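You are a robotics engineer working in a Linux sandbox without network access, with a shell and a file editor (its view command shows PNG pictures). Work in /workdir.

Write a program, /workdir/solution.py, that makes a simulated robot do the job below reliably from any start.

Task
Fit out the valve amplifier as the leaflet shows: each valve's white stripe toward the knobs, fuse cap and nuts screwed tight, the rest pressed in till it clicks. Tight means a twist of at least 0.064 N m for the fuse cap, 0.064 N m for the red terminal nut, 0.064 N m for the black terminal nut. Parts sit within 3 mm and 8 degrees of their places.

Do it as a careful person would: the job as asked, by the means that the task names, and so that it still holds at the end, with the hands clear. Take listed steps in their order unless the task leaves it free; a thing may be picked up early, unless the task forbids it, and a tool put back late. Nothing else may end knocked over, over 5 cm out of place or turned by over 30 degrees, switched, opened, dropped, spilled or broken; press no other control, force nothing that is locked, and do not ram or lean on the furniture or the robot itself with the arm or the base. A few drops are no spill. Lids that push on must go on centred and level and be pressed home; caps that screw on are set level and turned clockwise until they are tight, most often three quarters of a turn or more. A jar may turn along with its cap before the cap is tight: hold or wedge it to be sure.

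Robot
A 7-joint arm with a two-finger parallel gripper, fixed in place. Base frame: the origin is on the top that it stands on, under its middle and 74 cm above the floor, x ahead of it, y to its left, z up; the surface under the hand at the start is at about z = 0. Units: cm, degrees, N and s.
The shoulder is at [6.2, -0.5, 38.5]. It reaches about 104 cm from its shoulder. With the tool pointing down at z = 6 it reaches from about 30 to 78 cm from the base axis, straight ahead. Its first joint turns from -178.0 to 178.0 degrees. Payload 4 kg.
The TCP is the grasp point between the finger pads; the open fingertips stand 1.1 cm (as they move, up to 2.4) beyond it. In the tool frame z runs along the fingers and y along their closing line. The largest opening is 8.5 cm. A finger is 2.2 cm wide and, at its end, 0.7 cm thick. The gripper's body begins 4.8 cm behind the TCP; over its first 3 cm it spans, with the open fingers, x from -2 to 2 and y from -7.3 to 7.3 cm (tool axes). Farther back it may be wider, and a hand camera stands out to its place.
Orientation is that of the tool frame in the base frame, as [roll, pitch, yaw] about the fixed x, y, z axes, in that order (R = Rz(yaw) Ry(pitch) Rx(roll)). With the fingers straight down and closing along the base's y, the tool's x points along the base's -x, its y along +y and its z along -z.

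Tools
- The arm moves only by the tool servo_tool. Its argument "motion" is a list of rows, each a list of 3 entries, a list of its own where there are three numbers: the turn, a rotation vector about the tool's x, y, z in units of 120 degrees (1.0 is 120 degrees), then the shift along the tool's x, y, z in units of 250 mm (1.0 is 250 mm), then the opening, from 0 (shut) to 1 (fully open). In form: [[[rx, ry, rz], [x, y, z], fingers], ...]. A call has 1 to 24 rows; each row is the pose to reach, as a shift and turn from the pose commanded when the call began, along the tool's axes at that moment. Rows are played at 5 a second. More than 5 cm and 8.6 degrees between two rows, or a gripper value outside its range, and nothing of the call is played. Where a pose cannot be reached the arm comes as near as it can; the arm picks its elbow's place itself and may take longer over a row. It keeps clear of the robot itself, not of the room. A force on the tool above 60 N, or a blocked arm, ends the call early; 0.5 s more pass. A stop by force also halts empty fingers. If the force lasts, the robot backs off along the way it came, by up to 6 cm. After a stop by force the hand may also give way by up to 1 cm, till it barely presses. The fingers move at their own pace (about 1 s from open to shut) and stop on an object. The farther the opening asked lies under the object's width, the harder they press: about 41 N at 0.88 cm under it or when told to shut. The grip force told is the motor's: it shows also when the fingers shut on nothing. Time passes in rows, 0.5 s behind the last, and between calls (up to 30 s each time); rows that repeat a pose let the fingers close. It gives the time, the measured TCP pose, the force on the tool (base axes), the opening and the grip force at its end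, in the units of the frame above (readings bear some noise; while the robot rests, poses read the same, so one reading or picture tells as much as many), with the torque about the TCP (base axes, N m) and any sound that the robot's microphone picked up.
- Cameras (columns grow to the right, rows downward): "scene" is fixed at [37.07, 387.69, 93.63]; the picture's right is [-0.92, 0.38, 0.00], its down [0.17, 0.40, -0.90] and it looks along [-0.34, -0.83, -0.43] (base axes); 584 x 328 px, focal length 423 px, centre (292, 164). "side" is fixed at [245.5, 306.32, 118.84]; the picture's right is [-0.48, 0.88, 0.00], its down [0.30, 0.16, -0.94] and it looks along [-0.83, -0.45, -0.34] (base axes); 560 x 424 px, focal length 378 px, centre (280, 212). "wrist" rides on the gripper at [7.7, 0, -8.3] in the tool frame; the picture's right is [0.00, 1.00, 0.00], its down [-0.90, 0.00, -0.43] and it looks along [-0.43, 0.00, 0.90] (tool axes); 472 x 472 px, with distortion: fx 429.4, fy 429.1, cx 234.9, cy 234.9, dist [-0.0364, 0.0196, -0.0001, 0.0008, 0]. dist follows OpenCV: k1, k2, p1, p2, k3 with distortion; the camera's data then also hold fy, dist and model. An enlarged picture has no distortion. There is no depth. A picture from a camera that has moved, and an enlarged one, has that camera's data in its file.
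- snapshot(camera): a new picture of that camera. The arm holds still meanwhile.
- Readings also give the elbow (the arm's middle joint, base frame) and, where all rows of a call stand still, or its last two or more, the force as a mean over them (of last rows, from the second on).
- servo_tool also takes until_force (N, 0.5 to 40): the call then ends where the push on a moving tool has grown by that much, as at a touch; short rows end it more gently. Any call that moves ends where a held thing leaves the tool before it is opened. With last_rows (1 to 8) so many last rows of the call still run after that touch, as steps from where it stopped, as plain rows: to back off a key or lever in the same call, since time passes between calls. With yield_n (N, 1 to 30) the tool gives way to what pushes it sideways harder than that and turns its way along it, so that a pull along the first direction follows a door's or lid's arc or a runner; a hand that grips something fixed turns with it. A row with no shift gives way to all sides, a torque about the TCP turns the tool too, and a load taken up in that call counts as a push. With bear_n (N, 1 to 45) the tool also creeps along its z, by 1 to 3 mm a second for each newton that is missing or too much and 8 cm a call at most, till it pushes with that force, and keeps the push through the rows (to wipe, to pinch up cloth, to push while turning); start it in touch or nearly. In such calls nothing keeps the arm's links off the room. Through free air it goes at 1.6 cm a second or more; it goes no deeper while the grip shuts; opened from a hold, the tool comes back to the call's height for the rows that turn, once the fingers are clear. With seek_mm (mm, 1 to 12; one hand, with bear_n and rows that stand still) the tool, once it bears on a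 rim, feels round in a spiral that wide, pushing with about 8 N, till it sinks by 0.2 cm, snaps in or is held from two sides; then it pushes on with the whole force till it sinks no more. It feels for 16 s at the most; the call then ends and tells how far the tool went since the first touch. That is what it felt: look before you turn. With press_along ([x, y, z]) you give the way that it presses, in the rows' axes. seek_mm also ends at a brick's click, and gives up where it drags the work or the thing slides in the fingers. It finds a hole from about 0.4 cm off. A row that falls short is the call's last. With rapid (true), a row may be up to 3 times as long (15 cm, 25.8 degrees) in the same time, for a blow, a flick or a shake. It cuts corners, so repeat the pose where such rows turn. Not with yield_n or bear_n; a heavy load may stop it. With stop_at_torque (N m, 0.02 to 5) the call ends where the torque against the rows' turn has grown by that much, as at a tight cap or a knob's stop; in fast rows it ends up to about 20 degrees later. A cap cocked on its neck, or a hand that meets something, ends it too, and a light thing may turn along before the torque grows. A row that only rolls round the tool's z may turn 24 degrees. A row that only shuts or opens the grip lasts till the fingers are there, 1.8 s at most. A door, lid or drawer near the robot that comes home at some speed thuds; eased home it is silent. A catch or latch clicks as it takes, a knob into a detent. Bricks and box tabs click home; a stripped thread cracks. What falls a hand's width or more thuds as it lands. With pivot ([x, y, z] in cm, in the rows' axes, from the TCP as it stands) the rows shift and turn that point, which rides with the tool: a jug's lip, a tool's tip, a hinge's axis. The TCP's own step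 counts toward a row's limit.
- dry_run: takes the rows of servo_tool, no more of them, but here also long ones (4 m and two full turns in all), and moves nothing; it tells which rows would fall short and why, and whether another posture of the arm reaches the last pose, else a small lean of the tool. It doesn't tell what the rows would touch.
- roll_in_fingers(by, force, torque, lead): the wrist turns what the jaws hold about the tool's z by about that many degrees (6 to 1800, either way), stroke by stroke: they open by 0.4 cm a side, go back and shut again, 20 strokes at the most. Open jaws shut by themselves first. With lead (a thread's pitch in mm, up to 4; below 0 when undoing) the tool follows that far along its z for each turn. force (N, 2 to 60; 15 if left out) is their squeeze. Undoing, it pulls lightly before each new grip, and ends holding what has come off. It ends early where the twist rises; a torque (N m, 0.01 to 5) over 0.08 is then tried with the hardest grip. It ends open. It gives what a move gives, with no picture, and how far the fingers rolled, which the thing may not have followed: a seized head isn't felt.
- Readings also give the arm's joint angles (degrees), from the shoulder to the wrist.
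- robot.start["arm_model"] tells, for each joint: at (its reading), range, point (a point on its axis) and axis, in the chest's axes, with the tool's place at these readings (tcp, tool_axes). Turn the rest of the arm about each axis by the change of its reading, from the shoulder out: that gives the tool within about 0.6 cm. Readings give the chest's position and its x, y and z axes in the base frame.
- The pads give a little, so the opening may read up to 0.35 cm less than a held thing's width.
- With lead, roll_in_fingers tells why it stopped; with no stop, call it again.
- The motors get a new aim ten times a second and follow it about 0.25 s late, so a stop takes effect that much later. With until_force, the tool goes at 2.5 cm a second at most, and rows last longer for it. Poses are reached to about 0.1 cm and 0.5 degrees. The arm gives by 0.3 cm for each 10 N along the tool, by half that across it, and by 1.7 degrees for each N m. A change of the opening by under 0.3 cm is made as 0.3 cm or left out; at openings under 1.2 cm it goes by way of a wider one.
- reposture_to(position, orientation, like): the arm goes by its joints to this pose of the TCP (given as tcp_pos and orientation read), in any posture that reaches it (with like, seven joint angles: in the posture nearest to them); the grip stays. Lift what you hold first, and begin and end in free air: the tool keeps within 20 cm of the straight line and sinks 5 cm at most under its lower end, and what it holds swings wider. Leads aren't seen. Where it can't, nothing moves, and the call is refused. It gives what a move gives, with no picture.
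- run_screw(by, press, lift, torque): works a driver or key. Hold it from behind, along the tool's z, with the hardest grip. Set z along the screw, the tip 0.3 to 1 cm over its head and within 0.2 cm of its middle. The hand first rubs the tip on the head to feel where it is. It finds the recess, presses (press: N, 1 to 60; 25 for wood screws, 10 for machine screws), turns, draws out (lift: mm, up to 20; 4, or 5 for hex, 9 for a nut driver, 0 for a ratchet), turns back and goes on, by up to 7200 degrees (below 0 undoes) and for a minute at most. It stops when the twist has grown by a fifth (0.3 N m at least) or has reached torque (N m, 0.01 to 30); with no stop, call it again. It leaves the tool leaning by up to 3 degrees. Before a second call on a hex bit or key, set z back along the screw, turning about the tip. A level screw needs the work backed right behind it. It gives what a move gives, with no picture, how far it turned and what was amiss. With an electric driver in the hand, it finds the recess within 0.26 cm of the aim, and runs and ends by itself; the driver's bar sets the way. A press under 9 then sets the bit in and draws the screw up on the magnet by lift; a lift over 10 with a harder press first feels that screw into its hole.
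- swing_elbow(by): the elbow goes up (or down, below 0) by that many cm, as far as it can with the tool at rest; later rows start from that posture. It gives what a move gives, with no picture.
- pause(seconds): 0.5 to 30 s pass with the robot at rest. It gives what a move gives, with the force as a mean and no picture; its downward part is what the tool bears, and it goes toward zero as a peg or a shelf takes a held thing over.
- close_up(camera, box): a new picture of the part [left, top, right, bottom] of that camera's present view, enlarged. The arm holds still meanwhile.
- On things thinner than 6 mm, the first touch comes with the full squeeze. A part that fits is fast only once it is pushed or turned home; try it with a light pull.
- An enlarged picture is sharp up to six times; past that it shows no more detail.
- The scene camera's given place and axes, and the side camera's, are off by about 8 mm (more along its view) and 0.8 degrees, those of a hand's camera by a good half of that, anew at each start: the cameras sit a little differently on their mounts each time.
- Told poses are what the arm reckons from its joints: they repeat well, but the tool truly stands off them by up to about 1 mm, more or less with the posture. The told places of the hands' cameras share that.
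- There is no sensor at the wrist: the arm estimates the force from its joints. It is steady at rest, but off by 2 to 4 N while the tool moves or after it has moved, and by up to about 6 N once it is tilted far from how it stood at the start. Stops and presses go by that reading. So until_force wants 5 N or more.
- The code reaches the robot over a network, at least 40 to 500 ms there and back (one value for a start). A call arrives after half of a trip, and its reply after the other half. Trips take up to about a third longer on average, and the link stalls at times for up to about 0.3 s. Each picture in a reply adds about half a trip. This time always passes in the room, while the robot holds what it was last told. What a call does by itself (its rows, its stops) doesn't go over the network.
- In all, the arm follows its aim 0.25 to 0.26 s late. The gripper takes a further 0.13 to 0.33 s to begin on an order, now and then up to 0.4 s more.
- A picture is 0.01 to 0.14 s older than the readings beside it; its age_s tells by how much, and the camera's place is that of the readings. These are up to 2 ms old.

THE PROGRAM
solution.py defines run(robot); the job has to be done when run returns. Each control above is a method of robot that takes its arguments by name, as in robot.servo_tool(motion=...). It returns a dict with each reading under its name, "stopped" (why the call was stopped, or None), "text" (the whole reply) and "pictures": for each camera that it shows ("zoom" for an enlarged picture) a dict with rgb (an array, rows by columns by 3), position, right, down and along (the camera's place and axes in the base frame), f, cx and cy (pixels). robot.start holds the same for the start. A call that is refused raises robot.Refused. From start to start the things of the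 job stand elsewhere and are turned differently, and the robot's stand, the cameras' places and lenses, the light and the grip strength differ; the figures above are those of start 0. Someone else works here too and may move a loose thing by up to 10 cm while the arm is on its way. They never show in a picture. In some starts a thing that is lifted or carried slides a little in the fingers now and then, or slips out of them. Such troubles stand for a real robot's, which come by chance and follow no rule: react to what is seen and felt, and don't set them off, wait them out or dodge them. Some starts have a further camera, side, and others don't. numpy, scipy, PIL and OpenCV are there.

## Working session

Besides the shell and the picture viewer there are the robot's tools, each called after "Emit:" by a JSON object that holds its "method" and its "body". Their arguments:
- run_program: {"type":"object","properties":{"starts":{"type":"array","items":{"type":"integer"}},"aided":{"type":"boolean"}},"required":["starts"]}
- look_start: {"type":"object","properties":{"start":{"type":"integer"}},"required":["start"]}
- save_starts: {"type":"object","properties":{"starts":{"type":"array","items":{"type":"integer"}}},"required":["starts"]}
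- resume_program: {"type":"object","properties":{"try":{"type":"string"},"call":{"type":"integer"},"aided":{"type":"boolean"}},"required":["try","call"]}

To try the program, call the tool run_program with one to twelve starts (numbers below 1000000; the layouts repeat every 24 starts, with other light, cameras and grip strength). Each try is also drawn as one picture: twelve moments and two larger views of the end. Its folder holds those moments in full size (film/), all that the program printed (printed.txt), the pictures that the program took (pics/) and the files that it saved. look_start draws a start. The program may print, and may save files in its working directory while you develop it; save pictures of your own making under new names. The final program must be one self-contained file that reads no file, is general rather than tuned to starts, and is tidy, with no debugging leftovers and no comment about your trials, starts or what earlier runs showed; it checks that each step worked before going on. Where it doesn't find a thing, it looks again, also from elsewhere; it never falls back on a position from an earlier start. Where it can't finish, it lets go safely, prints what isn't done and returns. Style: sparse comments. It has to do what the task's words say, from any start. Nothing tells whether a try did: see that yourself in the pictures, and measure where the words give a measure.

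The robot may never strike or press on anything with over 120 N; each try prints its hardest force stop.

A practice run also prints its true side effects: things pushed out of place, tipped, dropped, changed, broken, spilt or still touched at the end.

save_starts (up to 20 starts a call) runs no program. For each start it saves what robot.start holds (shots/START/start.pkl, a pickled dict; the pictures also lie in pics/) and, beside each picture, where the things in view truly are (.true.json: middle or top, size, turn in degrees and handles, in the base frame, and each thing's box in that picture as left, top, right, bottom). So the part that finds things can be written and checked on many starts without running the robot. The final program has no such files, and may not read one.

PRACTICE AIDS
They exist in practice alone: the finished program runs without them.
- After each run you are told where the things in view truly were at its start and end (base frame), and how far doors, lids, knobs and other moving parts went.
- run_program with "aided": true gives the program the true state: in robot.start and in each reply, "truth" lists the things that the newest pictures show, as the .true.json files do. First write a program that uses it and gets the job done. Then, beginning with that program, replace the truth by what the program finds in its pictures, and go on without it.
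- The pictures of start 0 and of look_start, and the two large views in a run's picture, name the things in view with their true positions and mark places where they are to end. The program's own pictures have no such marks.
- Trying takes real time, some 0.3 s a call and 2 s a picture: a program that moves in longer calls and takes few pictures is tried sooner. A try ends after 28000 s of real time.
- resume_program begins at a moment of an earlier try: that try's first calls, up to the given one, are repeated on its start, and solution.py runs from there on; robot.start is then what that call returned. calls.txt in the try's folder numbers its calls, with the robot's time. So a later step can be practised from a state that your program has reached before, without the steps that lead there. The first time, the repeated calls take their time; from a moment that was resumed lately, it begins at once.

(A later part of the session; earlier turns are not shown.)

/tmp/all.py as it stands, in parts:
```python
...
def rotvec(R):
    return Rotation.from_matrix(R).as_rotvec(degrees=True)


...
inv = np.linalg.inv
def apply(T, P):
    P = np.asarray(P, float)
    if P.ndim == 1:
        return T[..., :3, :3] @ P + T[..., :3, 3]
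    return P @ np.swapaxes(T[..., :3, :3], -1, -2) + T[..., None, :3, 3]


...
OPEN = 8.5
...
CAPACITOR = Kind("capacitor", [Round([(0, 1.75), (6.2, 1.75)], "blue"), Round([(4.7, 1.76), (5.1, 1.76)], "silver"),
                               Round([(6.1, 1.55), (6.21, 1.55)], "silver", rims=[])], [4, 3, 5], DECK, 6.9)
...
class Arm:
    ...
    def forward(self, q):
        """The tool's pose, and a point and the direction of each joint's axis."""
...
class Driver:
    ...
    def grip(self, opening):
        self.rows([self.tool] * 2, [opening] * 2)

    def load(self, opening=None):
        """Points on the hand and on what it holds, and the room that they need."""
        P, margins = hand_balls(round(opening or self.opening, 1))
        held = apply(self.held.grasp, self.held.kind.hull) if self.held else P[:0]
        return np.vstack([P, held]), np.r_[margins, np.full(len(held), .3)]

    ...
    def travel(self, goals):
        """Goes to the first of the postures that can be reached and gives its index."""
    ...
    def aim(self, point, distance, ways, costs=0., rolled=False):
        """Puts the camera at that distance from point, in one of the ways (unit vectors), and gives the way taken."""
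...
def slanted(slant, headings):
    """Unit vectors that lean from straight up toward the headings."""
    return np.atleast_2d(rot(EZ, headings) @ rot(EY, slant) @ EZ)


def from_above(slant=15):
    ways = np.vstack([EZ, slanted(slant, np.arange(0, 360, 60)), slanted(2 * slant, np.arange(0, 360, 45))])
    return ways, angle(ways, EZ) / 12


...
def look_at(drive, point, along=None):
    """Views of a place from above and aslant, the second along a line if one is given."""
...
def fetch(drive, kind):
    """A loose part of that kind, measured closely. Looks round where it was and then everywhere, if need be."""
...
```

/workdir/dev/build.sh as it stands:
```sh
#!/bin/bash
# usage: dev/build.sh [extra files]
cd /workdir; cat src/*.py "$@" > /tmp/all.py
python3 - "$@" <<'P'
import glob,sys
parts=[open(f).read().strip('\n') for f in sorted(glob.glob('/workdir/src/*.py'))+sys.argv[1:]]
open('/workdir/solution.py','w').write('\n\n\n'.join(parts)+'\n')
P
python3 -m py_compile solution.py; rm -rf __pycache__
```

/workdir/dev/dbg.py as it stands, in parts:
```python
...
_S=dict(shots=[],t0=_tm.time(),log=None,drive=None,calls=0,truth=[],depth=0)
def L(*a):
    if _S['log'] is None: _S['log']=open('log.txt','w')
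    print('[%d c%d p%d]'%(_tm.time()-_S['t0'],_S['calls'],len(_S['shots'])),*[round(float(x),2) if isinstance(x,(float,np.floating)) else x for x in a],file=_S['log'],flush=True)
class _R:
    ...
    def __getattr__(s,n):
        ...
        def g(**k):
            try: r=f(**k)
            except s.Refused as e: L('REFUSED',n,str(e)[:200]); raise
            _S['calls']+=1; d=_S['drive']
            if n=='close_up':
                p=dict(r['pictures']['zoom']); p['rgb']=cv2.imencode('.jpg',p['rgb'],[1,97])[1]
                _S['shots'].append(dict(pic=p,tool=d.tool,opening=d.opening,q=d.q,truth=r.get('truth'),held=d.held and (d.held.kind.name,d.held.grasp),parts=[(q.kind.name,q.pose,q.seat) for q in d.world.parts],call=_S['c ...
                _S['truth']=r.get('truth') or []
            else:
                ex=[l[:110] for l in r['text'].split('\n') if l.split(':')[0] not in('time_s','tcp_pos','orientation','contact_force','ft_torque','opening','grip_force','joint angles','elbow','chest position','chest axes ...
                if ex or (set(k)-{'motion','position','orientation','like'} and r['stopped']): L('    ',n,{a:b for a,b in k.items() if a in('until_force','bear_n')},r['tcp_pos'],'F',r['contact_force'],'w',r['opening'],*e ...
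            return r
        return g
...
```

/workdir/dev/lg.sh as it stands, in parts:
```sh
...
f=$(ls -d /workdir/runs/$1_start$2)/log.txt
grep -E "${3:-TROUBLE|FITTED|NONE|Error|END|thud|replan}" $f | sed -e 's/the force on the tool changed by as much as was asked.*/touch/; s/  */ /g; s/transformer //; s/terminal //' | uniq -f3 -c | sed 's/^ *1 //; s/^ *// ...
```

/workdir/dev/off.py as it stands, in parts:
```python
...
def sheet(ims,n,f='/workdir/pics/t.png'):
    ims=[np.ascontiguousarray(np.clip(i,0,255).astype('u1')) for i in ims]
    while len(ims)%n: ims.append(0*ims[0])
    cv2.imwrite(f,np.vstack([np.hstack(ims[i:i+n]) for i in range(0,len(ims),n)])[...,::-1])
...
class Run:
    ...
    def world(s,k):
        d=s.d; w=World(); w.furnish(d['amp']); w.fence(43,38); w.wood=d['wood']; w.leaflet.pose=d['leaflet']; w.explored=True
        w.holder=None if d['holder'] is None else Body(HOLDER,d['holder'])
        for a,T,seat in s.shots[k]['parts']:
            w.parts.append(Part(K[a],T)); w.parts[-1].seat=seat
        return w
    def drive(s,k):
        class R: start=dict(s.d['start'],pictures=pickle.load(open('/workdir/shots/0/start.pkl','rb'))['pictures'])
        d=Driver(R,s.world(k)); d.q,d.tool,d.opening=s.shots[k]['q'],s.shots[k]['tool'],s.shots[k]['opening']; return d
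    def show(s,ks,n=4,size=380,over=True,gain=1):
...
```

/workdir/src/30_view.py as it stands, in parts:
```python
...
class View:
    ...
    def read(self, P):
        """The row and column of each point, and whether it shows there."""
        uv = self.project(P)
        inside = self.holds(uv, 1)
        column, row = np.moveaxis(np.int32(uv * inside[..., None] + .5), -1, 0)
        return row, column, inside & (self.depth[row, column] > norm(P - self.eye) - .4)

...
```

View /workdir/pics/t.png

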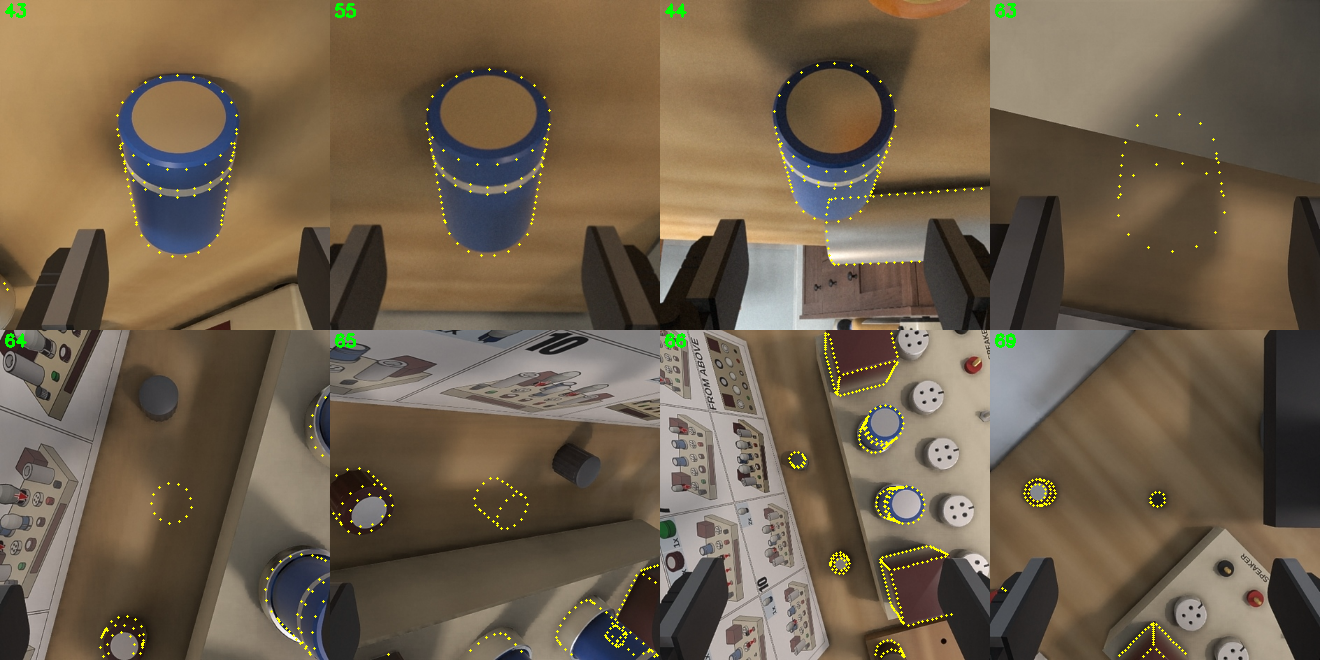

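```bash
cd /workdir; sed -n '/STEP red/,/FITTED/p' runs/023_start7/log.txt | grep -E "plan|free|felt|turned" | cut -d']' -f2- | cut -c1-110; sed -n '/STEP fuse cap/,/FITTED/p' runs/023_start7/log.txt | grep -E "plan|free|felt|turned" | cut -d']' -f2- | cut -c1-110 | awk 'NR<5||NR>8'; sed -n '/STEP large knob/,/FITTED/p' runs/023_start7/log.txt | grep -vE "refit|REFUSED|STEP|took" | sed -e 's/the force on the tool changed by as much as was asked.*/touch/; s/  */ /g'| cut -d']' -f2- | cut -c1-150 | head -22
```

```text
  plan 3.8 goal [ 20.64 -13.55   6.24] 0 hold [0.4  0.   3.19] lean 10/9 open 2.2 2.2
   free turn [32 36]
   felt in [0.04 0.01 0.41] F [0.  0.6 4.1] 
    turned 68 9.72 tq 0.19 0.17 0.03 (7.5, -24.0, 0)
    turned 136 9.71 tq 0.14 0.17 -0.03 (7.5, -93.0, 0)
    turned 204 9.73 tq 0.05 0.13 -0.09 (7.5, -160.0, 0)
    turned 272 9.63 tq -0.04 -0.05 0.01 (7.5, 131.0, 0)
    turned 340 9.74 tq 0.11 0.04 0.06 (7.5, 61.0, 0)
    turned 408 9.72 tq 0.07 0.04 0.03 (7.5, -5.0, 0)
    turned 476 9.7 tq 0.01 -0.01 0.02 (7.4, -72.0, 0)
    turned 544 9.65 tq 0.16 0.16 0.01 (7.4, -141.0, 0)
    turned 612 9.7 tq 0.06 0.1 -0.04 (7.4, 150.0, 0)
    turned 680 9.55 tq -0.01 0.07 -0.08 (7.4, 84.0, 0)
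    turned 748 9.48 tq 0.12 0.11 0.01 (7.4, 16.0, 0)
    turned 816 9.55 tq 0.12 0.09 0.04 (7.4, -53.0, 0)
    turned 884 9.51 tq 0.03 0.01 0.02 (7.3, -121.0, 0)
    turned 952 9.34 tq 0.08 0.15 -0.07 (7.3, 171.0, 0)
    turned 1020 9.39 tq 0.14 0.16 -0.02 (7.3, 103.0, 0)
    turned 1088 9.45 tq 0.07 0.04 0.03 (7.3, 32.0, 0)
    turned 1156 9.41 tq 0.18 0.2 -0.02 (7.3, -34.0, 0)
    turned 1224 9.48 tq 0.14 0.14 0.0 (7.3, -102.0, 0)
    turned 1292 9.44 tq 0.25 0.2 0.04 (7.3, -170.0, 0)
    turned 1360 9.47 tq 0.12 0.18 -0.06 (7.2, 120.0, 0)
    turned 1428 9.4 tq -0.01 0.04 -0.05 (7.2, 54.0, 0)
    turned 1496 9.45 tq 0.02 0.03 -0.01 (7.2, -14.0, 0)
    turned 1564 9.34 tq 0.11 0.16 -0.04 (7.2, -82.0, 0)
    turned 1632 9.44 tq 0.2 0.16 0.04 (7.2, -151.0, 0)
    turned 1700 9.47 tq 0.03 0.02 0.01 (7.2, 141.0, 0)
    turned 1768 9.46 tq -0.0 -0.01 0.01 (7.1, 73.0, 0)
    turned 1836 9.37 tq 0.09 0.04 0.05 (7.1, 4.0, 0)
    turned 1904 9.43 tq 0.23 0.17 0.06 (7.1, -64.0, 0)
    turned 1972 9.42 tq 0.13 0.1 0.03 (7.1, -131.0, 0)
    turned 2040 9.48 tq 0.13 0.12 0.01 (7.1, 160.0, 0)
    turned 2108 9.43 tq 0.1 0.11 -0.01 (7.1, 91.0, 0)
  plan 1.0 goal [36.87  2.75  7.14] 0 hold [-0.    0.    3.08] lean 0/0 open 2.2 2.2
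   free turn [88 64]
   felt in [ 0.01 -0.07  0.36] F [0.2 2.  0.6] 
    turned 152 10.51 tq 0.03 0.03 -0.0 (8.6, 123.0, 0)
    turned 912 10.3 tq 0.11 0.11 -0.0 (8.3, 89.0, 0)
    turned 1064 10.28 tq -0.04 -0.01 -0.03 (8.3, -61.0, 0)
    turned 1216 10.04 tq 0.53 0.21 0.32 (8.3, -82.0, 0)
    turned 1368 10.13 tq 0.53 0.08 0.45 (8.3, -82.0, 0)
    turned 1520 10.14 tq 0.55 0.07 0.48 (8.3, -82.0, 0)
    turned 1672 10.16 tq 0.6 0.09 0.52 (8.3, -82.0, 0)
    turned 1824 10.23 tq 0.58 0.13 0.45 (8.3, -82.0, 0)
    turned 1976 10.2 tq 0.51 0.05 0.47 (8.3, -82.0, 0)
    turned 2128 10.18 tq 0.61 0.14 0.47 (8.3, -82.0, 0)
 EXAMINE large knob [ 1.37 -37.65 0.89] score 0.86 err [ 0.07 0.05 -0.01] tilt 0.0 0 yaw 0.0 137.0 False
 plan 3.6 goal [29.32 -4.83 5.89] 0 hold [-0.6 0. 2.84] lean 18/17 open 2.2 2.2
 inhand share 0.98 d [-0.11 0.02 0.07] ang -0.67 err [-0.01 0.05 -0.08] tilt 0.0 0 yaw -104.5 33.0
 amp shift [-0.01 -0.04 0.02]
 servo_tool {'until_force': 7} [29.62, -5.39, 8.78] F [-0.2, 1.9, 4.1] w 3.4 stopped in row 5: touch
 felt in [ 0.02 -0.02 -0.01] F [-0.2 1.9 4.1] 
 servo_tool {'until_force': 35} [29.63, -5.39, 8.18] F [0.5, 0.6, 2.6] w 3.36 heard: snap stops so far: 1, the hardest at 60 N stopped in row 9: the f
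 TROUBLE stopped in row 9: the force on the tool passed its limit at 60 N (the readings are from after the stop); the commanded pose is now the measur
 servo_tool {} [29.6, -5.34, 17.15] F [0.4, 2.0, 0.9] w 3.36 heard: pop stops so far: 1, the hardest at 60 N
 inhand share 0.96 d [-0.25 0.01 -0.35] ang -0.4 err [-0. -0.04 -0.51] tilt 0.4 0 yaw -104.0 36.0
 replan None
 replan None
 servo_tool {'until_force': 6} [29.62, -5.4, 8.27] F [0.0, 0.9, 3.5] w 3.36 stops so far: 1, the hardest at 60 N stopped in row 11: touch
 servo_tool {} [29.62, -5.39, 8.27] F [0.0, 1.3, 2.4] w 4.55 stops so far: 1, the hardest at 60 N
 servo_tool {} [29.55, -5.36, 16.3] F [-0.8, 1.2, 2.6] w 4.55 stops so far: 1, the hardest at 60 N
 servo_tool {} [29.55, -5.37, 16.27] F [-0.9, 0.9, 2.5] w 8.51 stops so far: 1, the hardest at 60 N
 reposture_to {} [29.28, -8.27, 20.01] F [-0.2, 2.7, 1.5] w 8.51 stops so far: 1, the hardest at 60 N
 reposture_to {} [30.2, -12.95, 17.74] F [0.3, 1.5, 0.1] w 8.51 stops so far: 1, the hardest at 60 N
 EXAMINE large knob [29.29 -4.85 6.53] score 0.56 err [-0.01 0.05 -0.27] tilt 0.0 0 yaw -104.0 36.0 False
 plan 2.3 goal [29.32 -4.83 5.89] 0 hold [0.34 0. 2.9 ] lean 10/9 open 2.2 2.2
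 servo_tool {} [30.21, -12.97, 17.74] F [0.9, 0.6, 1.6] w 5.63 stops so far: 1, the hardest at 60 N
 reposture_to {} [29.53, -4.93, 16.4] F [-1.0, 2.3, 1.4] w 5.63 stops so far: 1, the hardest at 60 N
```

```bash
cd /workdir; for s in 0 2 4 7; do grep -E "STEP|inhand" runs/023_start$s/log.txt | awk '/STEP/{n=$5" "$6} /inhand/{print n,$0}' | sed 's/  */ /g; s/\[ /[/g; s/ \]/]/g; s/inhand//; s/\[[0-9]* c[0-9]* //' | awk -v s=$s '{print s,$0}' | python3 -c "
import sys,re
for l in sys.stdin:
    d=[float(x) for x in re.search(r' d \[(.*?)\]',l).group(1).split()]; a=float(re.search(r'ang (\S+)',l).group(1)); sh=float(re.search(r'share (\S+)',l).group(1))
    if max(map(abs,d))>.2 or abs(a)>2 or sh<.6: print(l.strip()[:125])
"; done; grep -c inhand runs/023_start*/log.txt | cut -d: -f2 | xargs
```

```text
0 capacitor (4, p62]  share 0.68 d [0.14 0.03 -0.27] ang -0.78 err [0.03 -0.07 -0.08] tilt 89.7 90 yaw 116.3 -54.0
0 capacitor (4, p63]  share 0.96 d [-0.21 0.04 0.29] ang 1.56 err [-0.06 0.06 0.22] tilt 90.1 89 yaw 22.9 -31.0
0 fuse (-14, p74]  share 0.64 d [-0.15 -0.01 -0.03] ang -4.32 err [0.09 0.07 -0.02] tilt 0.4 1 yaw -119.8 -116.0
0 fuse (-14, p75]  share 0.86 d [0.12 -0.01 -0.08] ang -2.07 err [0.14 -0.09 -0.05] tilt 0.4 5 yaw -15.0 -11.0
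0 fuse (-14, p78]  share 0.88 d [0.15 0.01 -0.21] ang -1.5 err [0.13 0.01 -0.08] tilt 0.0 6 yaw 15.2 23.0
0 black terminal p102]  share 0.92 d [-0.13 0. 0.18] ang -11.13 err [-0. -0.03 -0.12] tilt 0.2 0 yaw -105.0 116.0
0 black terminal p110]  share 0.95 d [0.04 0.02 -0.01] ang 3.21 err [0.09 -0.02 -0.02] tilt 0.5 3 yaw -76.9 -167.0
2 capacitor (-4, p42]  share 0.95 d [-0.12 -0.02 0.13] ang 3.69 err [-0.05 0.07 -0.06] tilt 0.3 3 yaw 74.8 -105.0
2 capacitor (4, p53]  share 0.94 d [-0.11 0.02 0.11] ang -2.47 err [0.19 -0. -0.04] tilt 0.1 1 yaw -104.7 70.0
4 transformer cover p30]  share 0.88 d [0.07 -0.03 0.23] ang 0.92 err [0.11 -0.03 0.08] tilt 0.0 0 yaw 89.9 -90.0
4 capacitor (-4, p42]  share 0.93 d [-0.25 -0.03 0.24] ang 1.44 err [0.05 -0.17 0.08] tilt 0.1 1 yaw 134.7 -45.0
7 capacitor (-4, p46]  share 0.73 d [-0.21 0.01 0.26] ang -0.97 err [-0.08 0.02 -0.07] tilt 0.3 1 yaw 120.1 -67.0
7 fuse (-14, p66]  share 0.81 d [-0.29 -0.01 0.3] ang 0.73 err [0.07 0.06 -0.03] tilt 0.1 0 yaw -135.0 -135.0
7 fuse (-14, p67]  share 0.92 d [-0.22 -0.01 0.29] ang 1.34 err [-0.27 0.02 -0.36] tilt 0.1 1 yaw -135.0 -135.0
7 large knob p99]  share 0.96 d [-0.25 0.01 -0.35] ang -0.4 err [-0. -0.04 -0.51] tilt 0.4 0 yaw -104.0 36.0
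7 small knob p111]  share 0.98 d [0.09 0.01 -0.87] ang 0.17 err [0.03 0.02 -0.97] tilt 0.9 0 yaw 44.4 -30.0
7 small knob p117]  share 0.96 d [-0.1 0.01 -0.6] ang -0.27 err [-0.04 0.12 -0.67] tilt 0.6 0 yaw 45.4 -29.0
7 small valve p127]  share 0.87 d [-0.26 0.01 0.35] ang -0.98 err [0.14 -0.03 0.01] tilt 91.0 91 yaw -152.9 29.0
7 small valve p138]  share 0.72 d [1.19 0.01 -1.26] ang -22.75 err [-0.02 -0.02 -0.06] tilt 0.2 1 yaw -134.6 -135.0
7 small valve p139]  share 0.75 d [0.03 0.01 0.4] ang -2.61 err [0.48 -0.23 1.37] tilt 22.8 1 yaw -133.3 -135.0
7 small valve p147]  share 0.77 d [-0.26 -0.01 -0.04] ang 2.05 err [-0.02 0.12 0.07] tilt 0.3 2 yaw 71.9 -62.0
7 small valve p159]  share 0.79 d [-0.3 0.02 0.01] ang 1.51 err [-0.1 0.06 0.19] tilt 0.2 1 yaw 71.8 -124.0
21 3 7 6 3 32
```

```bash
cd /workdir; export OMP_NUM_THREADS=1 OPENBLAS_NUM_THREADS=1
cat > /tmp/t1.py <<'E'
exec(open('/workdir/dev/off.py').read())
ims=[]
for r,ks in (('023_start7',[126,137,146,158,65,169]),('023_start0',[101,73])):
    R=Run(r); R.show(ks,len(ks),330,gain=1.3); im=cv2.imread('/workdir/pics/t.png')[...,::-1]; ims+=np.hsplit(im,len(ks))
sheet(ims,4)
E
python3 /tmp/t1.py; sed -n '/STEP black/,/blocked/p' runs/023_start0/log.txt | grep -E "plan|free|felt|turned|blocked" | cut -d']' -f2- | cut -c1-130 | tail -18 | awk 'NR<5||NR>14'
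```

```text
  plan 5.5 goal [ 13.76 -13.38   6.22] 0 hold [-0.93  0.    3.02] lean 24/24 open 2.2 2.2
  replan None
  replan 0.41
  plan 5.2 goal [ 13.76 -13.38   6.22] 0 hold [0.93 0.   3.02] lean 24/24 open 2.2 2.2
```

View /workdir/pics/t.png

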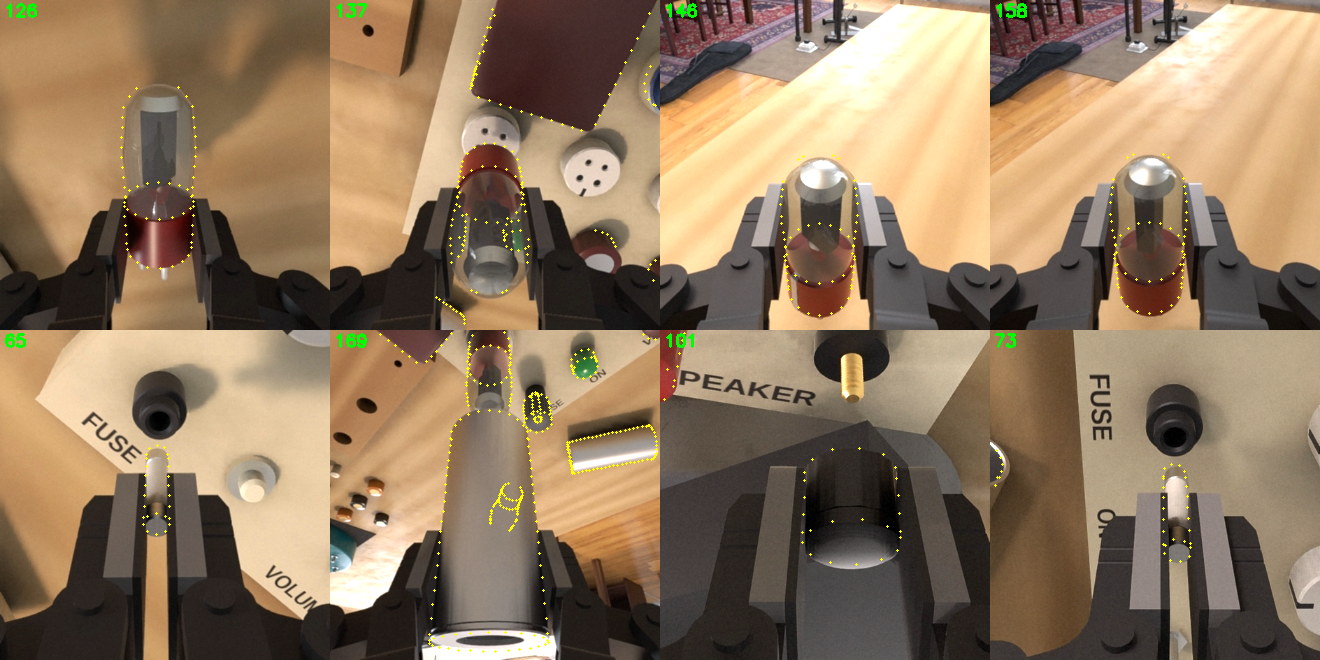

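```bash
cd /workdir; export OMP_NUM_THREADS=1 OPENBLAS_NUM_THREADS=1; grep -B7 -A1 "TROUBLE stopped in row 4" runs/023_start0/log.txt | cut -c1-170; cat > /tmp/t1.py <<'E'
exec(open('/workdir/dev/off.py').read())
R=Run('023_start0'); d=R.drive(109)
for k in (101,107,108,109):
    q=R.shots[k]['q']; T,P,A=d.arm.forward(q[None]); print(k,q,T[0,:3,3],'elbow',P[0,3],'wrist',P[0,5],'amp frame',apply(inv(d.world.amp.pose),P[0,3]))
print(d.arm.points,d.arm.lengths)
E
python3 /tmp/t1.py; ls runs/023_start0/film; ls runs/023_start1 | xargs
```

```text
[1403 c732 p109]    turned 120 9.7 tq 0.11 0.09 0.01 (7.5, 16.0, 0)
[1411 c736 p109]      servo_tool {} [14.22, -14.15, 9.67] F [-1.6, -3.7, 3.3] w 1.83 out of reach, approached as far as the arm can: row 8 (row 8: the arm would meet the 
[1413 c737 p109]    turned 180 9.67 tq 0.05 0.02 0.03 (7.5, -39.0, 0)
[1420 c741 p109]      servo_tool {} [14.23, -14.17, 9.58] F [-0.4, -2.7, 3.3] w 1.87 out of reach, approached as far as the arm can: row 8 (row 8: the arm would meet the 
[1422 c742 p109]    turned 240 9.58 tq 0.06 0.05 0.01 (7.5, -94.0, 0)
[1430 c747 p109]    turned 300 9.5 tq 0.19 0.24 -0.04 (7.5, -152.0, 0)
[1439 c751 p109]      servo_tool {} [14.59, -13.7, 9.61] F [-4.4, -3.2, 0.6] w 1.87 the upper arm leant on something, up to 66 N hardest press of base, trunk or arm so fa
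[1439 c751 p109] TROUBLE stopped in row 4: the arm was blocked (upper arm on something outside); the commanded pose is now the measured one
[1441 c752 p109]      servo_tool {} [14.79, -13.46, 10.86] F [2.6, -1.6, -24.5] w 1.87 the upper arm leant on something, up to 37 N hardest press of base, trunk or arm so
101 [ -69.1   42.9  -31.8  137.5 -136.6  -38.4  147.9] [ 14.54 -13.78  12.23] elbow [ 15.52 -26.75  69.55] wrist [ 25.49 -19.96  40.51] amp frame [22.01  3.9  69.58]
107 [ -64.4   41.1  -24.9  137.6 -141.6  -35.1  -25.7] [ 14.52 -13.84  12.15] elbow [ 17.31 -25.02  70.38] wrist [ 25.46 -20.04  40.42] amp frame [19.52  3.94 70.41]
108 [ -64.4   41.1  -24.9  137.6 -141.6  -35.1  -25.7] [ 14.52 -13.84  12.15] elbow [ 17.31 -25.02  70.38] wrist [ 25.46 -20.04  40.42] amp frame [19.52  3.94 70.41]
109 [ -86.4   86.7  -85.8  139.1 -110.9  -93.1  -69. ] [ 14.79 -13.47  10.9 ] elbow [  7.49 -41.96  41.55] wrist [ 26.55 -17.05  39.31] amp frame [38.44  8.96 41.58]
[[ 5.99  0.01 25.66]
 [ 6.2  -0.48 38.49]
 [19.01  4.4  54.47]
 [31.74 10.38 70.13]
 [48.48  0.82 62.19]
 [56.91 -4.3  58.32]
 [56.93 -4.28 41.57]] [42.09 31.44 30.95]
00_0s.png
01_57s.png
02_116s.png
03_205s.png
04_287s.png
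05_458s.png
06_644s.png
07_1004s.png
08_1178s.png
09_1376s.png
10_1701s.png
11_1918s.png
calls.txt ck0053 ck0088 ck0119 ck0149 ck0159 ck0173 ck0188 ck0203 ck0218 ck0233 ck0247 ck0261 data.pkl film film.png log.txt pics printed.txt solution.py
```

```bash
cd /workdir; grep -h "out of reach" runs/023_*/log.txt | sed 's/.*out of reach/oor/' | sed 's/[0-9.]\+/N/g' | sort | uniq -c | sort -rn | head -5 | cut -c1-220; grep -c "out of reach" runs/023_*/log.txt | cut -d: -f2 | xargs; grep -E "^\[1(3[6-9]|4[0-3])" runs/023_start0/log.txt | grep -E "free|felt|plan" | cut -c1-140
```

```text
      3 oor, approached as far as the arm can: row N (row N: the arm would meet the robot's body; short by N
3 0 0 0 0 0
[1381 c721 p109]   free turn [32 28]
[1387 c725 p109]   felt in [ 0.09 -0.06  0.4 ] F [-1.3 -0.7 -0.5] 
```

```bash
cd /workdir; export OMP_NUM_THREADS=1 OPENBLAS_NUM_THREADS=1; python3 - <<'E'
s=open('dev/dbg.py').read()
s=s.replace("L('REFUSED',n,str(e)[:200]); raise","""
                d=_S['drive']
                if n!='reposture_to': L('REFUSED',n,str(e)[:200])
                elif np.abs(d.q-k['like']).max()<15:
                    T=d.arm.forward(np.array([k['like']]))[0][0]; D=inv(d.tool)@T
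                    t=s.r.dry_run(motion=[[(rotvec(D[:3,:3])/120).tolist(),(D[:3,3]/25).tolist(),d.asked/OPEN]])['text']
                    L('REFUSED',d.q.round(),np.round(k['like']),d.tool[:3,3].round(),np.round(k['position']),T[:3,2],t[:200].replace('\\n',' '))
                raise""")
s=s.replace("ex=[l[:110]","ex=[l[:150]").replace("('joints allow','mean')","('joints allow','mean','stops so far','hardest press')")
open('dev/dbg.py','w').write(s)
E
cat > /tmp/x.py <<'E'
RESUME=('023_start2',252)
def work(d):
    w=d.world
    for p,dist in (((-10.78,-.4,.85),24),((9.43,-24.88,0),40),((7.3,45.3,1.8),24),((-8,30,1),24),((12,28,1),40),((-5,-25,1),24)):
        for o in (from_above(),(slanted(50,np.arange(0,360,15)),0)):
            try: d.aim(np.array(p),dist,*o); L('ok',p)
            except Trouble as t: L('fail',p,t)
E
ls runs/023_start2/ck*|xargs -n1 basename|xargs; dev/build.sh dev/dbg.py /tmp/x.py
```

```text
ck0056 ck0086 ck0117 ck0152 ck0186 ck0224 ck0252 ck0263 ck0282 ck0291 ck0304 ck0313
```

```bash
cd /workdir; sed -i "s/,252)/,56)/" /tmp/x.py; dev/build.sh dev/dbg.py /tmp/x.py
```

```text
(no output)
```

Emit:
{"method": "resume_program", "body": {"try": "runs/023_start2", "call": 56}}

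```text
start 2: the program ran to its end; ended at 229 s after 43 calls; force stops 0; side effects: none; picture: runs/024_start2/film.png
truly, at the start (base frame, cm): transformer cover middle [29.1, -50.4, 2.9], turned -35.0 degrees; lamp lens middle [43.4, 20.8, 0.8], turned 35.0 degrees; small valve middle [32.2, 31.2, 1.4], turned -112.0 degrees; valve shield middle [72.0, -9.1, 2.1], turned -82.0 degrees; valve shield middle [31.2, 16.2, 2.1], turned -145.0 degrees; medium valve middle [50.3, 15.9, 1.8], turned 106.0 degrees; large valve middle [70.8, 6.8, 2.1], turned -162.0 degrees; large valve middle [55.7, -3.1, 6.3], turned -135.0 degrees; orange knob middle [59.0, 23.6, 0.8], turned -135.0 degrees; black knob middle [61.2, 33.6, 0.8], turned -135.0 degrees; black knob middle [63.1, 27.7, 0.8], turned -135.0 degrees; switch tip middle [63.2, 19.4, 0.9], turned -135.0 degrees; orange knob middle [67.2, 31.8, 0.8], turned -135.0 degrees; cap nut middle [67.3, 23.5, 0.8], turned -135.0 degrees
truly, at the end (base frame, cm): transformer cover middle [17.6, -34.1, 2.9], turned -133.0 degrees; transformer cover middle [29.1, -50.4, 2.9], turned -35.0 degrees; capacitor middle [18.0, -49.4, 1.8], turned 141.0 degrees; capacitor middle [1.4, -28.1, 1.8], turned 146.0 degrees; red terminal nut middle [22.4, -45.7, 0.9], turned -67.0 degrees; black terminal nut middle [9.4, -24.7, 0.9], turned -175.0 degrees; large knob middle [8.6, -40.2, 0.9], turned -118.0 degrees; valve shield middle [72.0, -9.1, 2.1], turned -82.0 degrees; valve shield middle [31.2, 16.2, 2.1], turned -145.0 degrees; medium valve middle [50.3, 15.9, 1.8], turned 106.0 degrees; large valve middle [70.8, 6.8, 2.1], turned -162.0 degrees; large valve middle [55.7, -3.1, 6.3], turned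 -135.0 degrees; amplifier chassis middle [31.8, -12.0, 5.3], turned -135.0 degrees
Not done: transformer cover, transformer cover, capacitor, capacitor, fuse, fuse cap, red terminal nut, black terminal nut, lamp lens, large knob, small knob, small valve, small valve, valve shield, valve shield, medium valve, large valve, large valve
```

```bash
cd /workdir; f=$(ls -d runs/024_*); cut -d']' -f2- $f/log.txt | sed 's/  */ /g; s/\. / /g' | uniq | cut -c1-260 | head -24
```

```text
 fail (-10.78, -0.4, 0.85) no free way there
 ok (-10.78, -0.4, 0.85)
 ok (9.43, -24.88, 0)
 ok (7.3, 45.3, 1.8)
 ok (-8, 30, 1)
 ok (12, 28, 1)
 ok (-5, -25, 1)
 END
```

```bash
cd /workdir; cat > /tmp/x.py <<'E'
RESUME=('023_start1',53)
def work(d):
    w=d.world
    S=_pk.load(open('/workdir/runs/023_start1/data.pkl','rb'))['shots']
    for k in (21,22,44):
        try:
            d.travel([S[k]['q']]); L('at',k,d.q)
            if k==44: look_at(d,np.array([7.3,45.3,1.8]))
            else: d.travel([S[k+1]['q']])
        except Trouble as t: L('fail',k,t)
    S=_pk.load(open('/workdir/runs/023_start2/data.pkl','rb'))['shots']
    for p in ((-10.78,-.4,.85),):
        try: d.travel([S[69]['q']]); look_at(d,np.array(p))
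        except Trouble as t: L('fail',k,t)
E
dev/build.sh dev/dbg.py /tmp/x.py
```

```text
(no output)
```

Emit:
{"method": "resume_program", "body": {"try": "runs/023_start1", "call": 53}}

```text
start 1: the program ran to its end; ended at 185 s after 45 calls; force stops 1, the hardest at 61 N; side effects: none; picture: runs/025_start1/film.png
truly, at the start (base frame, cm): transformer cover middle [53.0, -15.5, 2.9], turned -14.0 degrees; transformer cover middle [43.2, -19.8, 2.9], turned -57.0 degrees; capacitor middle [45.4, -0.3, 1.8], turned -89.0 degrees; small valve middle [35.9, 60.5, 1.4], turned 78.0 degrees; valve shield middle [55.3, 50.8, 2.1], turned -116.0 degrees; valve shield middle [1.6, 29.9, 2.1], turned 121.0 degrees; medium valve middle [26.9, 57.0, 2.0], turned -87.0 degrees; large valve middle [21.1, 48.4, 2.0], turned -132.0 degrees; large valve middle [29.5, 48.1, 2.0], turned -1.0 degrees; leaflet middle [58.4, 19.0, 13.3], turned -90.0 degrees; amplifier chassis middle [31.0, 19.0, 5.3], turned -90.0 degrees
truly, at the end (base frame, cm): transformer cover middle [53.0, -15.5, 2.9], turned -14.0 degrees; transformer cover middle [43.2, -19.8, 2.9], turned -57.0 degrees; capacitor middle [41.4, -10.7, 1.8], turned -84.0 degrees; fuse cap middle [19.1, -14.6, 1.2], turned -160.0 degrees; red terminal nut middle [23.3, -8.9, 0.9], turned 118.0 degrees; black terminal nut middle [34.6, -16.0, 0.9], turned 32.0 degrees; large knob middle [30.8, -9.9, 0.9], turned 7.0 degrees; small valve middle [35.9, 60.5, 1.4], turned 78.0 degrees; valve shield middle [55.3, 50.8, 2.1], turned -116.0 degrees; valve shield middle [1.6, 29.9, 2.1], turned 121.0 degrees; medium valve middle [26.9, 57.0, 2.0], turned -87.0 degrees; large valve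 middle [21.1, 48.4, 2.0], turned -132.0 degrees; large valve middle [29.5, 48.1, 2.0], turned -1.0 degrees
Not done: transformer cover, transformer cover, capacitor, capacitor, fuse, fuse cap, red terminal nut, black terminal nut, lamp lens, large knob, small knob, small valve, small valve, valve shield, valve shield, medium valve, large valve, large valve
```

```bash
cd /workdir; f=$(ls -d runs/025_*); cut -d']' -f2- $f/log.txt | sed 's/  */ /g; s/\. / /g' | uniq | cut -c1-290 | head -16
```

```text
 fail 21 no free way there
 at 22 [ 108.6 64.5 -13.7 84.1 75.9 87.1 -128 ]
 at 44 [ 105.2 51 2.5 83.2 18.4 65.2 -143.3]
 reposture_to {} [27.39, -20.58, 27.99] F [-0.3, -1.5, -0.8] w 8.53 stopped: the force on the tool passed its limit at 61 N (the readings are from after the stop); the commanded pose is now the measured one
 fail 44 the force on the tool passed its limit at 61 N (the readings are from after the stop); the commanded pose is now the measured one
 END
```

```bash
cd /workdir; cat > /tmp/x.py <<'E'
RESUME=('023_start1',159)
def work(d):
    try: fetch(d,CAPACITOR)
    except Trouble as t: L('fail',t)
E
dev/build.sh dev/dbg.py /tmp/x.py
```

```text
(no output)
```

Emit:
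{"method": "resume_program", "body": {"try": "runs/023_start1", "call": 159, "aided": true}}

```text
start 1: the program ran to its end; ended at 440 s after 33 calls; force stops 0; side effects: none; picture: runs/026_start1/film.png
truly, at the start (base frame, cm): transformer cover middle [53.0, -15.5, 2.9], turned -14.0 degrees; transformer cover middle [43.2, -19.8, 2.9], turned -57.0 degrees; capacitor middle [45.4, -0.3, 1.8], turned -89.0 degrees; small valve middle [35.9, 60.5, 1.4], turned 78.0 degrees; valve shield middle [55.3, 50.8, 2.1], turned -116.0 degrees; valve shield middle [1.6, 29.9, 2.1], turned 121.0 degrees; medium valve middle [26.9, 57.0, 2.0], turned -87.0 degrees; large valve middle [21.1, 48.4, 2.0], turned -132.0 degrees; large valve middle [29.5, 48.1, 2.0], turned -1.0 degrees; leaflet middle [58.4, 19.0, 13.3], turned -90.0 degrees; amplifier chassis middle [31.0, 19.0, 5.3], turned -90.0 degrees
truly, at the end (base frame, cm): transformer cover middle [37.2, 6.5, 8.5], turned 90.0 degrees; transformer cover middle [37.2, 31.5, 8.5], turned -90.0 degrees; capacitor middle [7.2, 45.3, 1.8], turned 30.0 degrees; small valve middle [35.9, 60.5, 1.4], turned 78.0 degrees; valve shield middle [55.3, 50.8, 2.1], turned -116.0 degrees; valve shield middle [1.6, 29.9, 2.1], turned 121.0 degrees; medium valve middle [26.9, 57.0, 2.0], turned -87.0 degrees; large valve middle [21.1, 48.4, 2.0], turned -132.0 degrees; large valve middle [29.5, 48.1, 2.0], turned -1.0 degrees; valve holder middle [38.0, 49.0, 0.8], turned -90.0 degrees; amplifier chassis middle [31.0, 19.0, 5.3], turned -90.0 degrees
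Not done: capacitor, capacitor, fuse, fuse cap, red terminal nut, black terminal nut, lamp lens, large knob, small knob, small valve, small valve, valve shield, valve shield, medium valve, large valve, large valve
```

```bash
cd /workdir; f=$(ls -d runs/026_*); cut -d']' -f2- $f/log.txt | sed 's/  */ /g; s/\. / /g' | uniq | cut -c1-290 | head -8
```

```text
 REFUSED [109 53 -2 84 27 62 -3.] [111 53 0 84 25 61 9.] [ 0 48 13.] [-0 48 13.] [ 0.44 -0.1 -0.89] every row is in reach
 REFUSED [109 53 -2 84 27 62 -3.] [111 58 0 75 25 69 -16.] [ 0 48 13.] [ 0 50 12.] [ 0.49 -0.16 -0.86] every row is in reach
 REFUSED [109 53 -2 84 27 62 -3.] [112 54 -2 85 30 61 -11.] [ 0 48 13.] [-0 48 13.] [ 0.48 -0.08 -0.87] every row is in reach
 REFUSED [109 53 -2 84 27 62 -3.] [111 55 -2 84 29 63 -11.] [ 0 48 13.] [-0 48 12.] [ 0.48 -0.1 -0.87] every row is in reach
 REFUSED [109 53 -2 84 27 62 -3.] [112 55 -2 85 30 63 -14.] [ 0 48 13.] [-0 47 12.] [ 0.5 -0.1 -0.86] every row is in reach
 refit capacitor 0.5 share 0.77 err [ 0.05 -0.22 -0.1 ] tilt 90.2 90 yaw -59.7 30.0
 refit capacitor 0.15 share 0.79 err [ 0.06 -0.22 -0.08] tilt 90.0 90 yaw -59.7 30.0
 EXAMINE capacitor [ 7.26 45.08 1.72] score 0.94 err [ 0.06 -0.22 -0.08] tilt 90.0 90 yaw -59.7 30.0 False
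```

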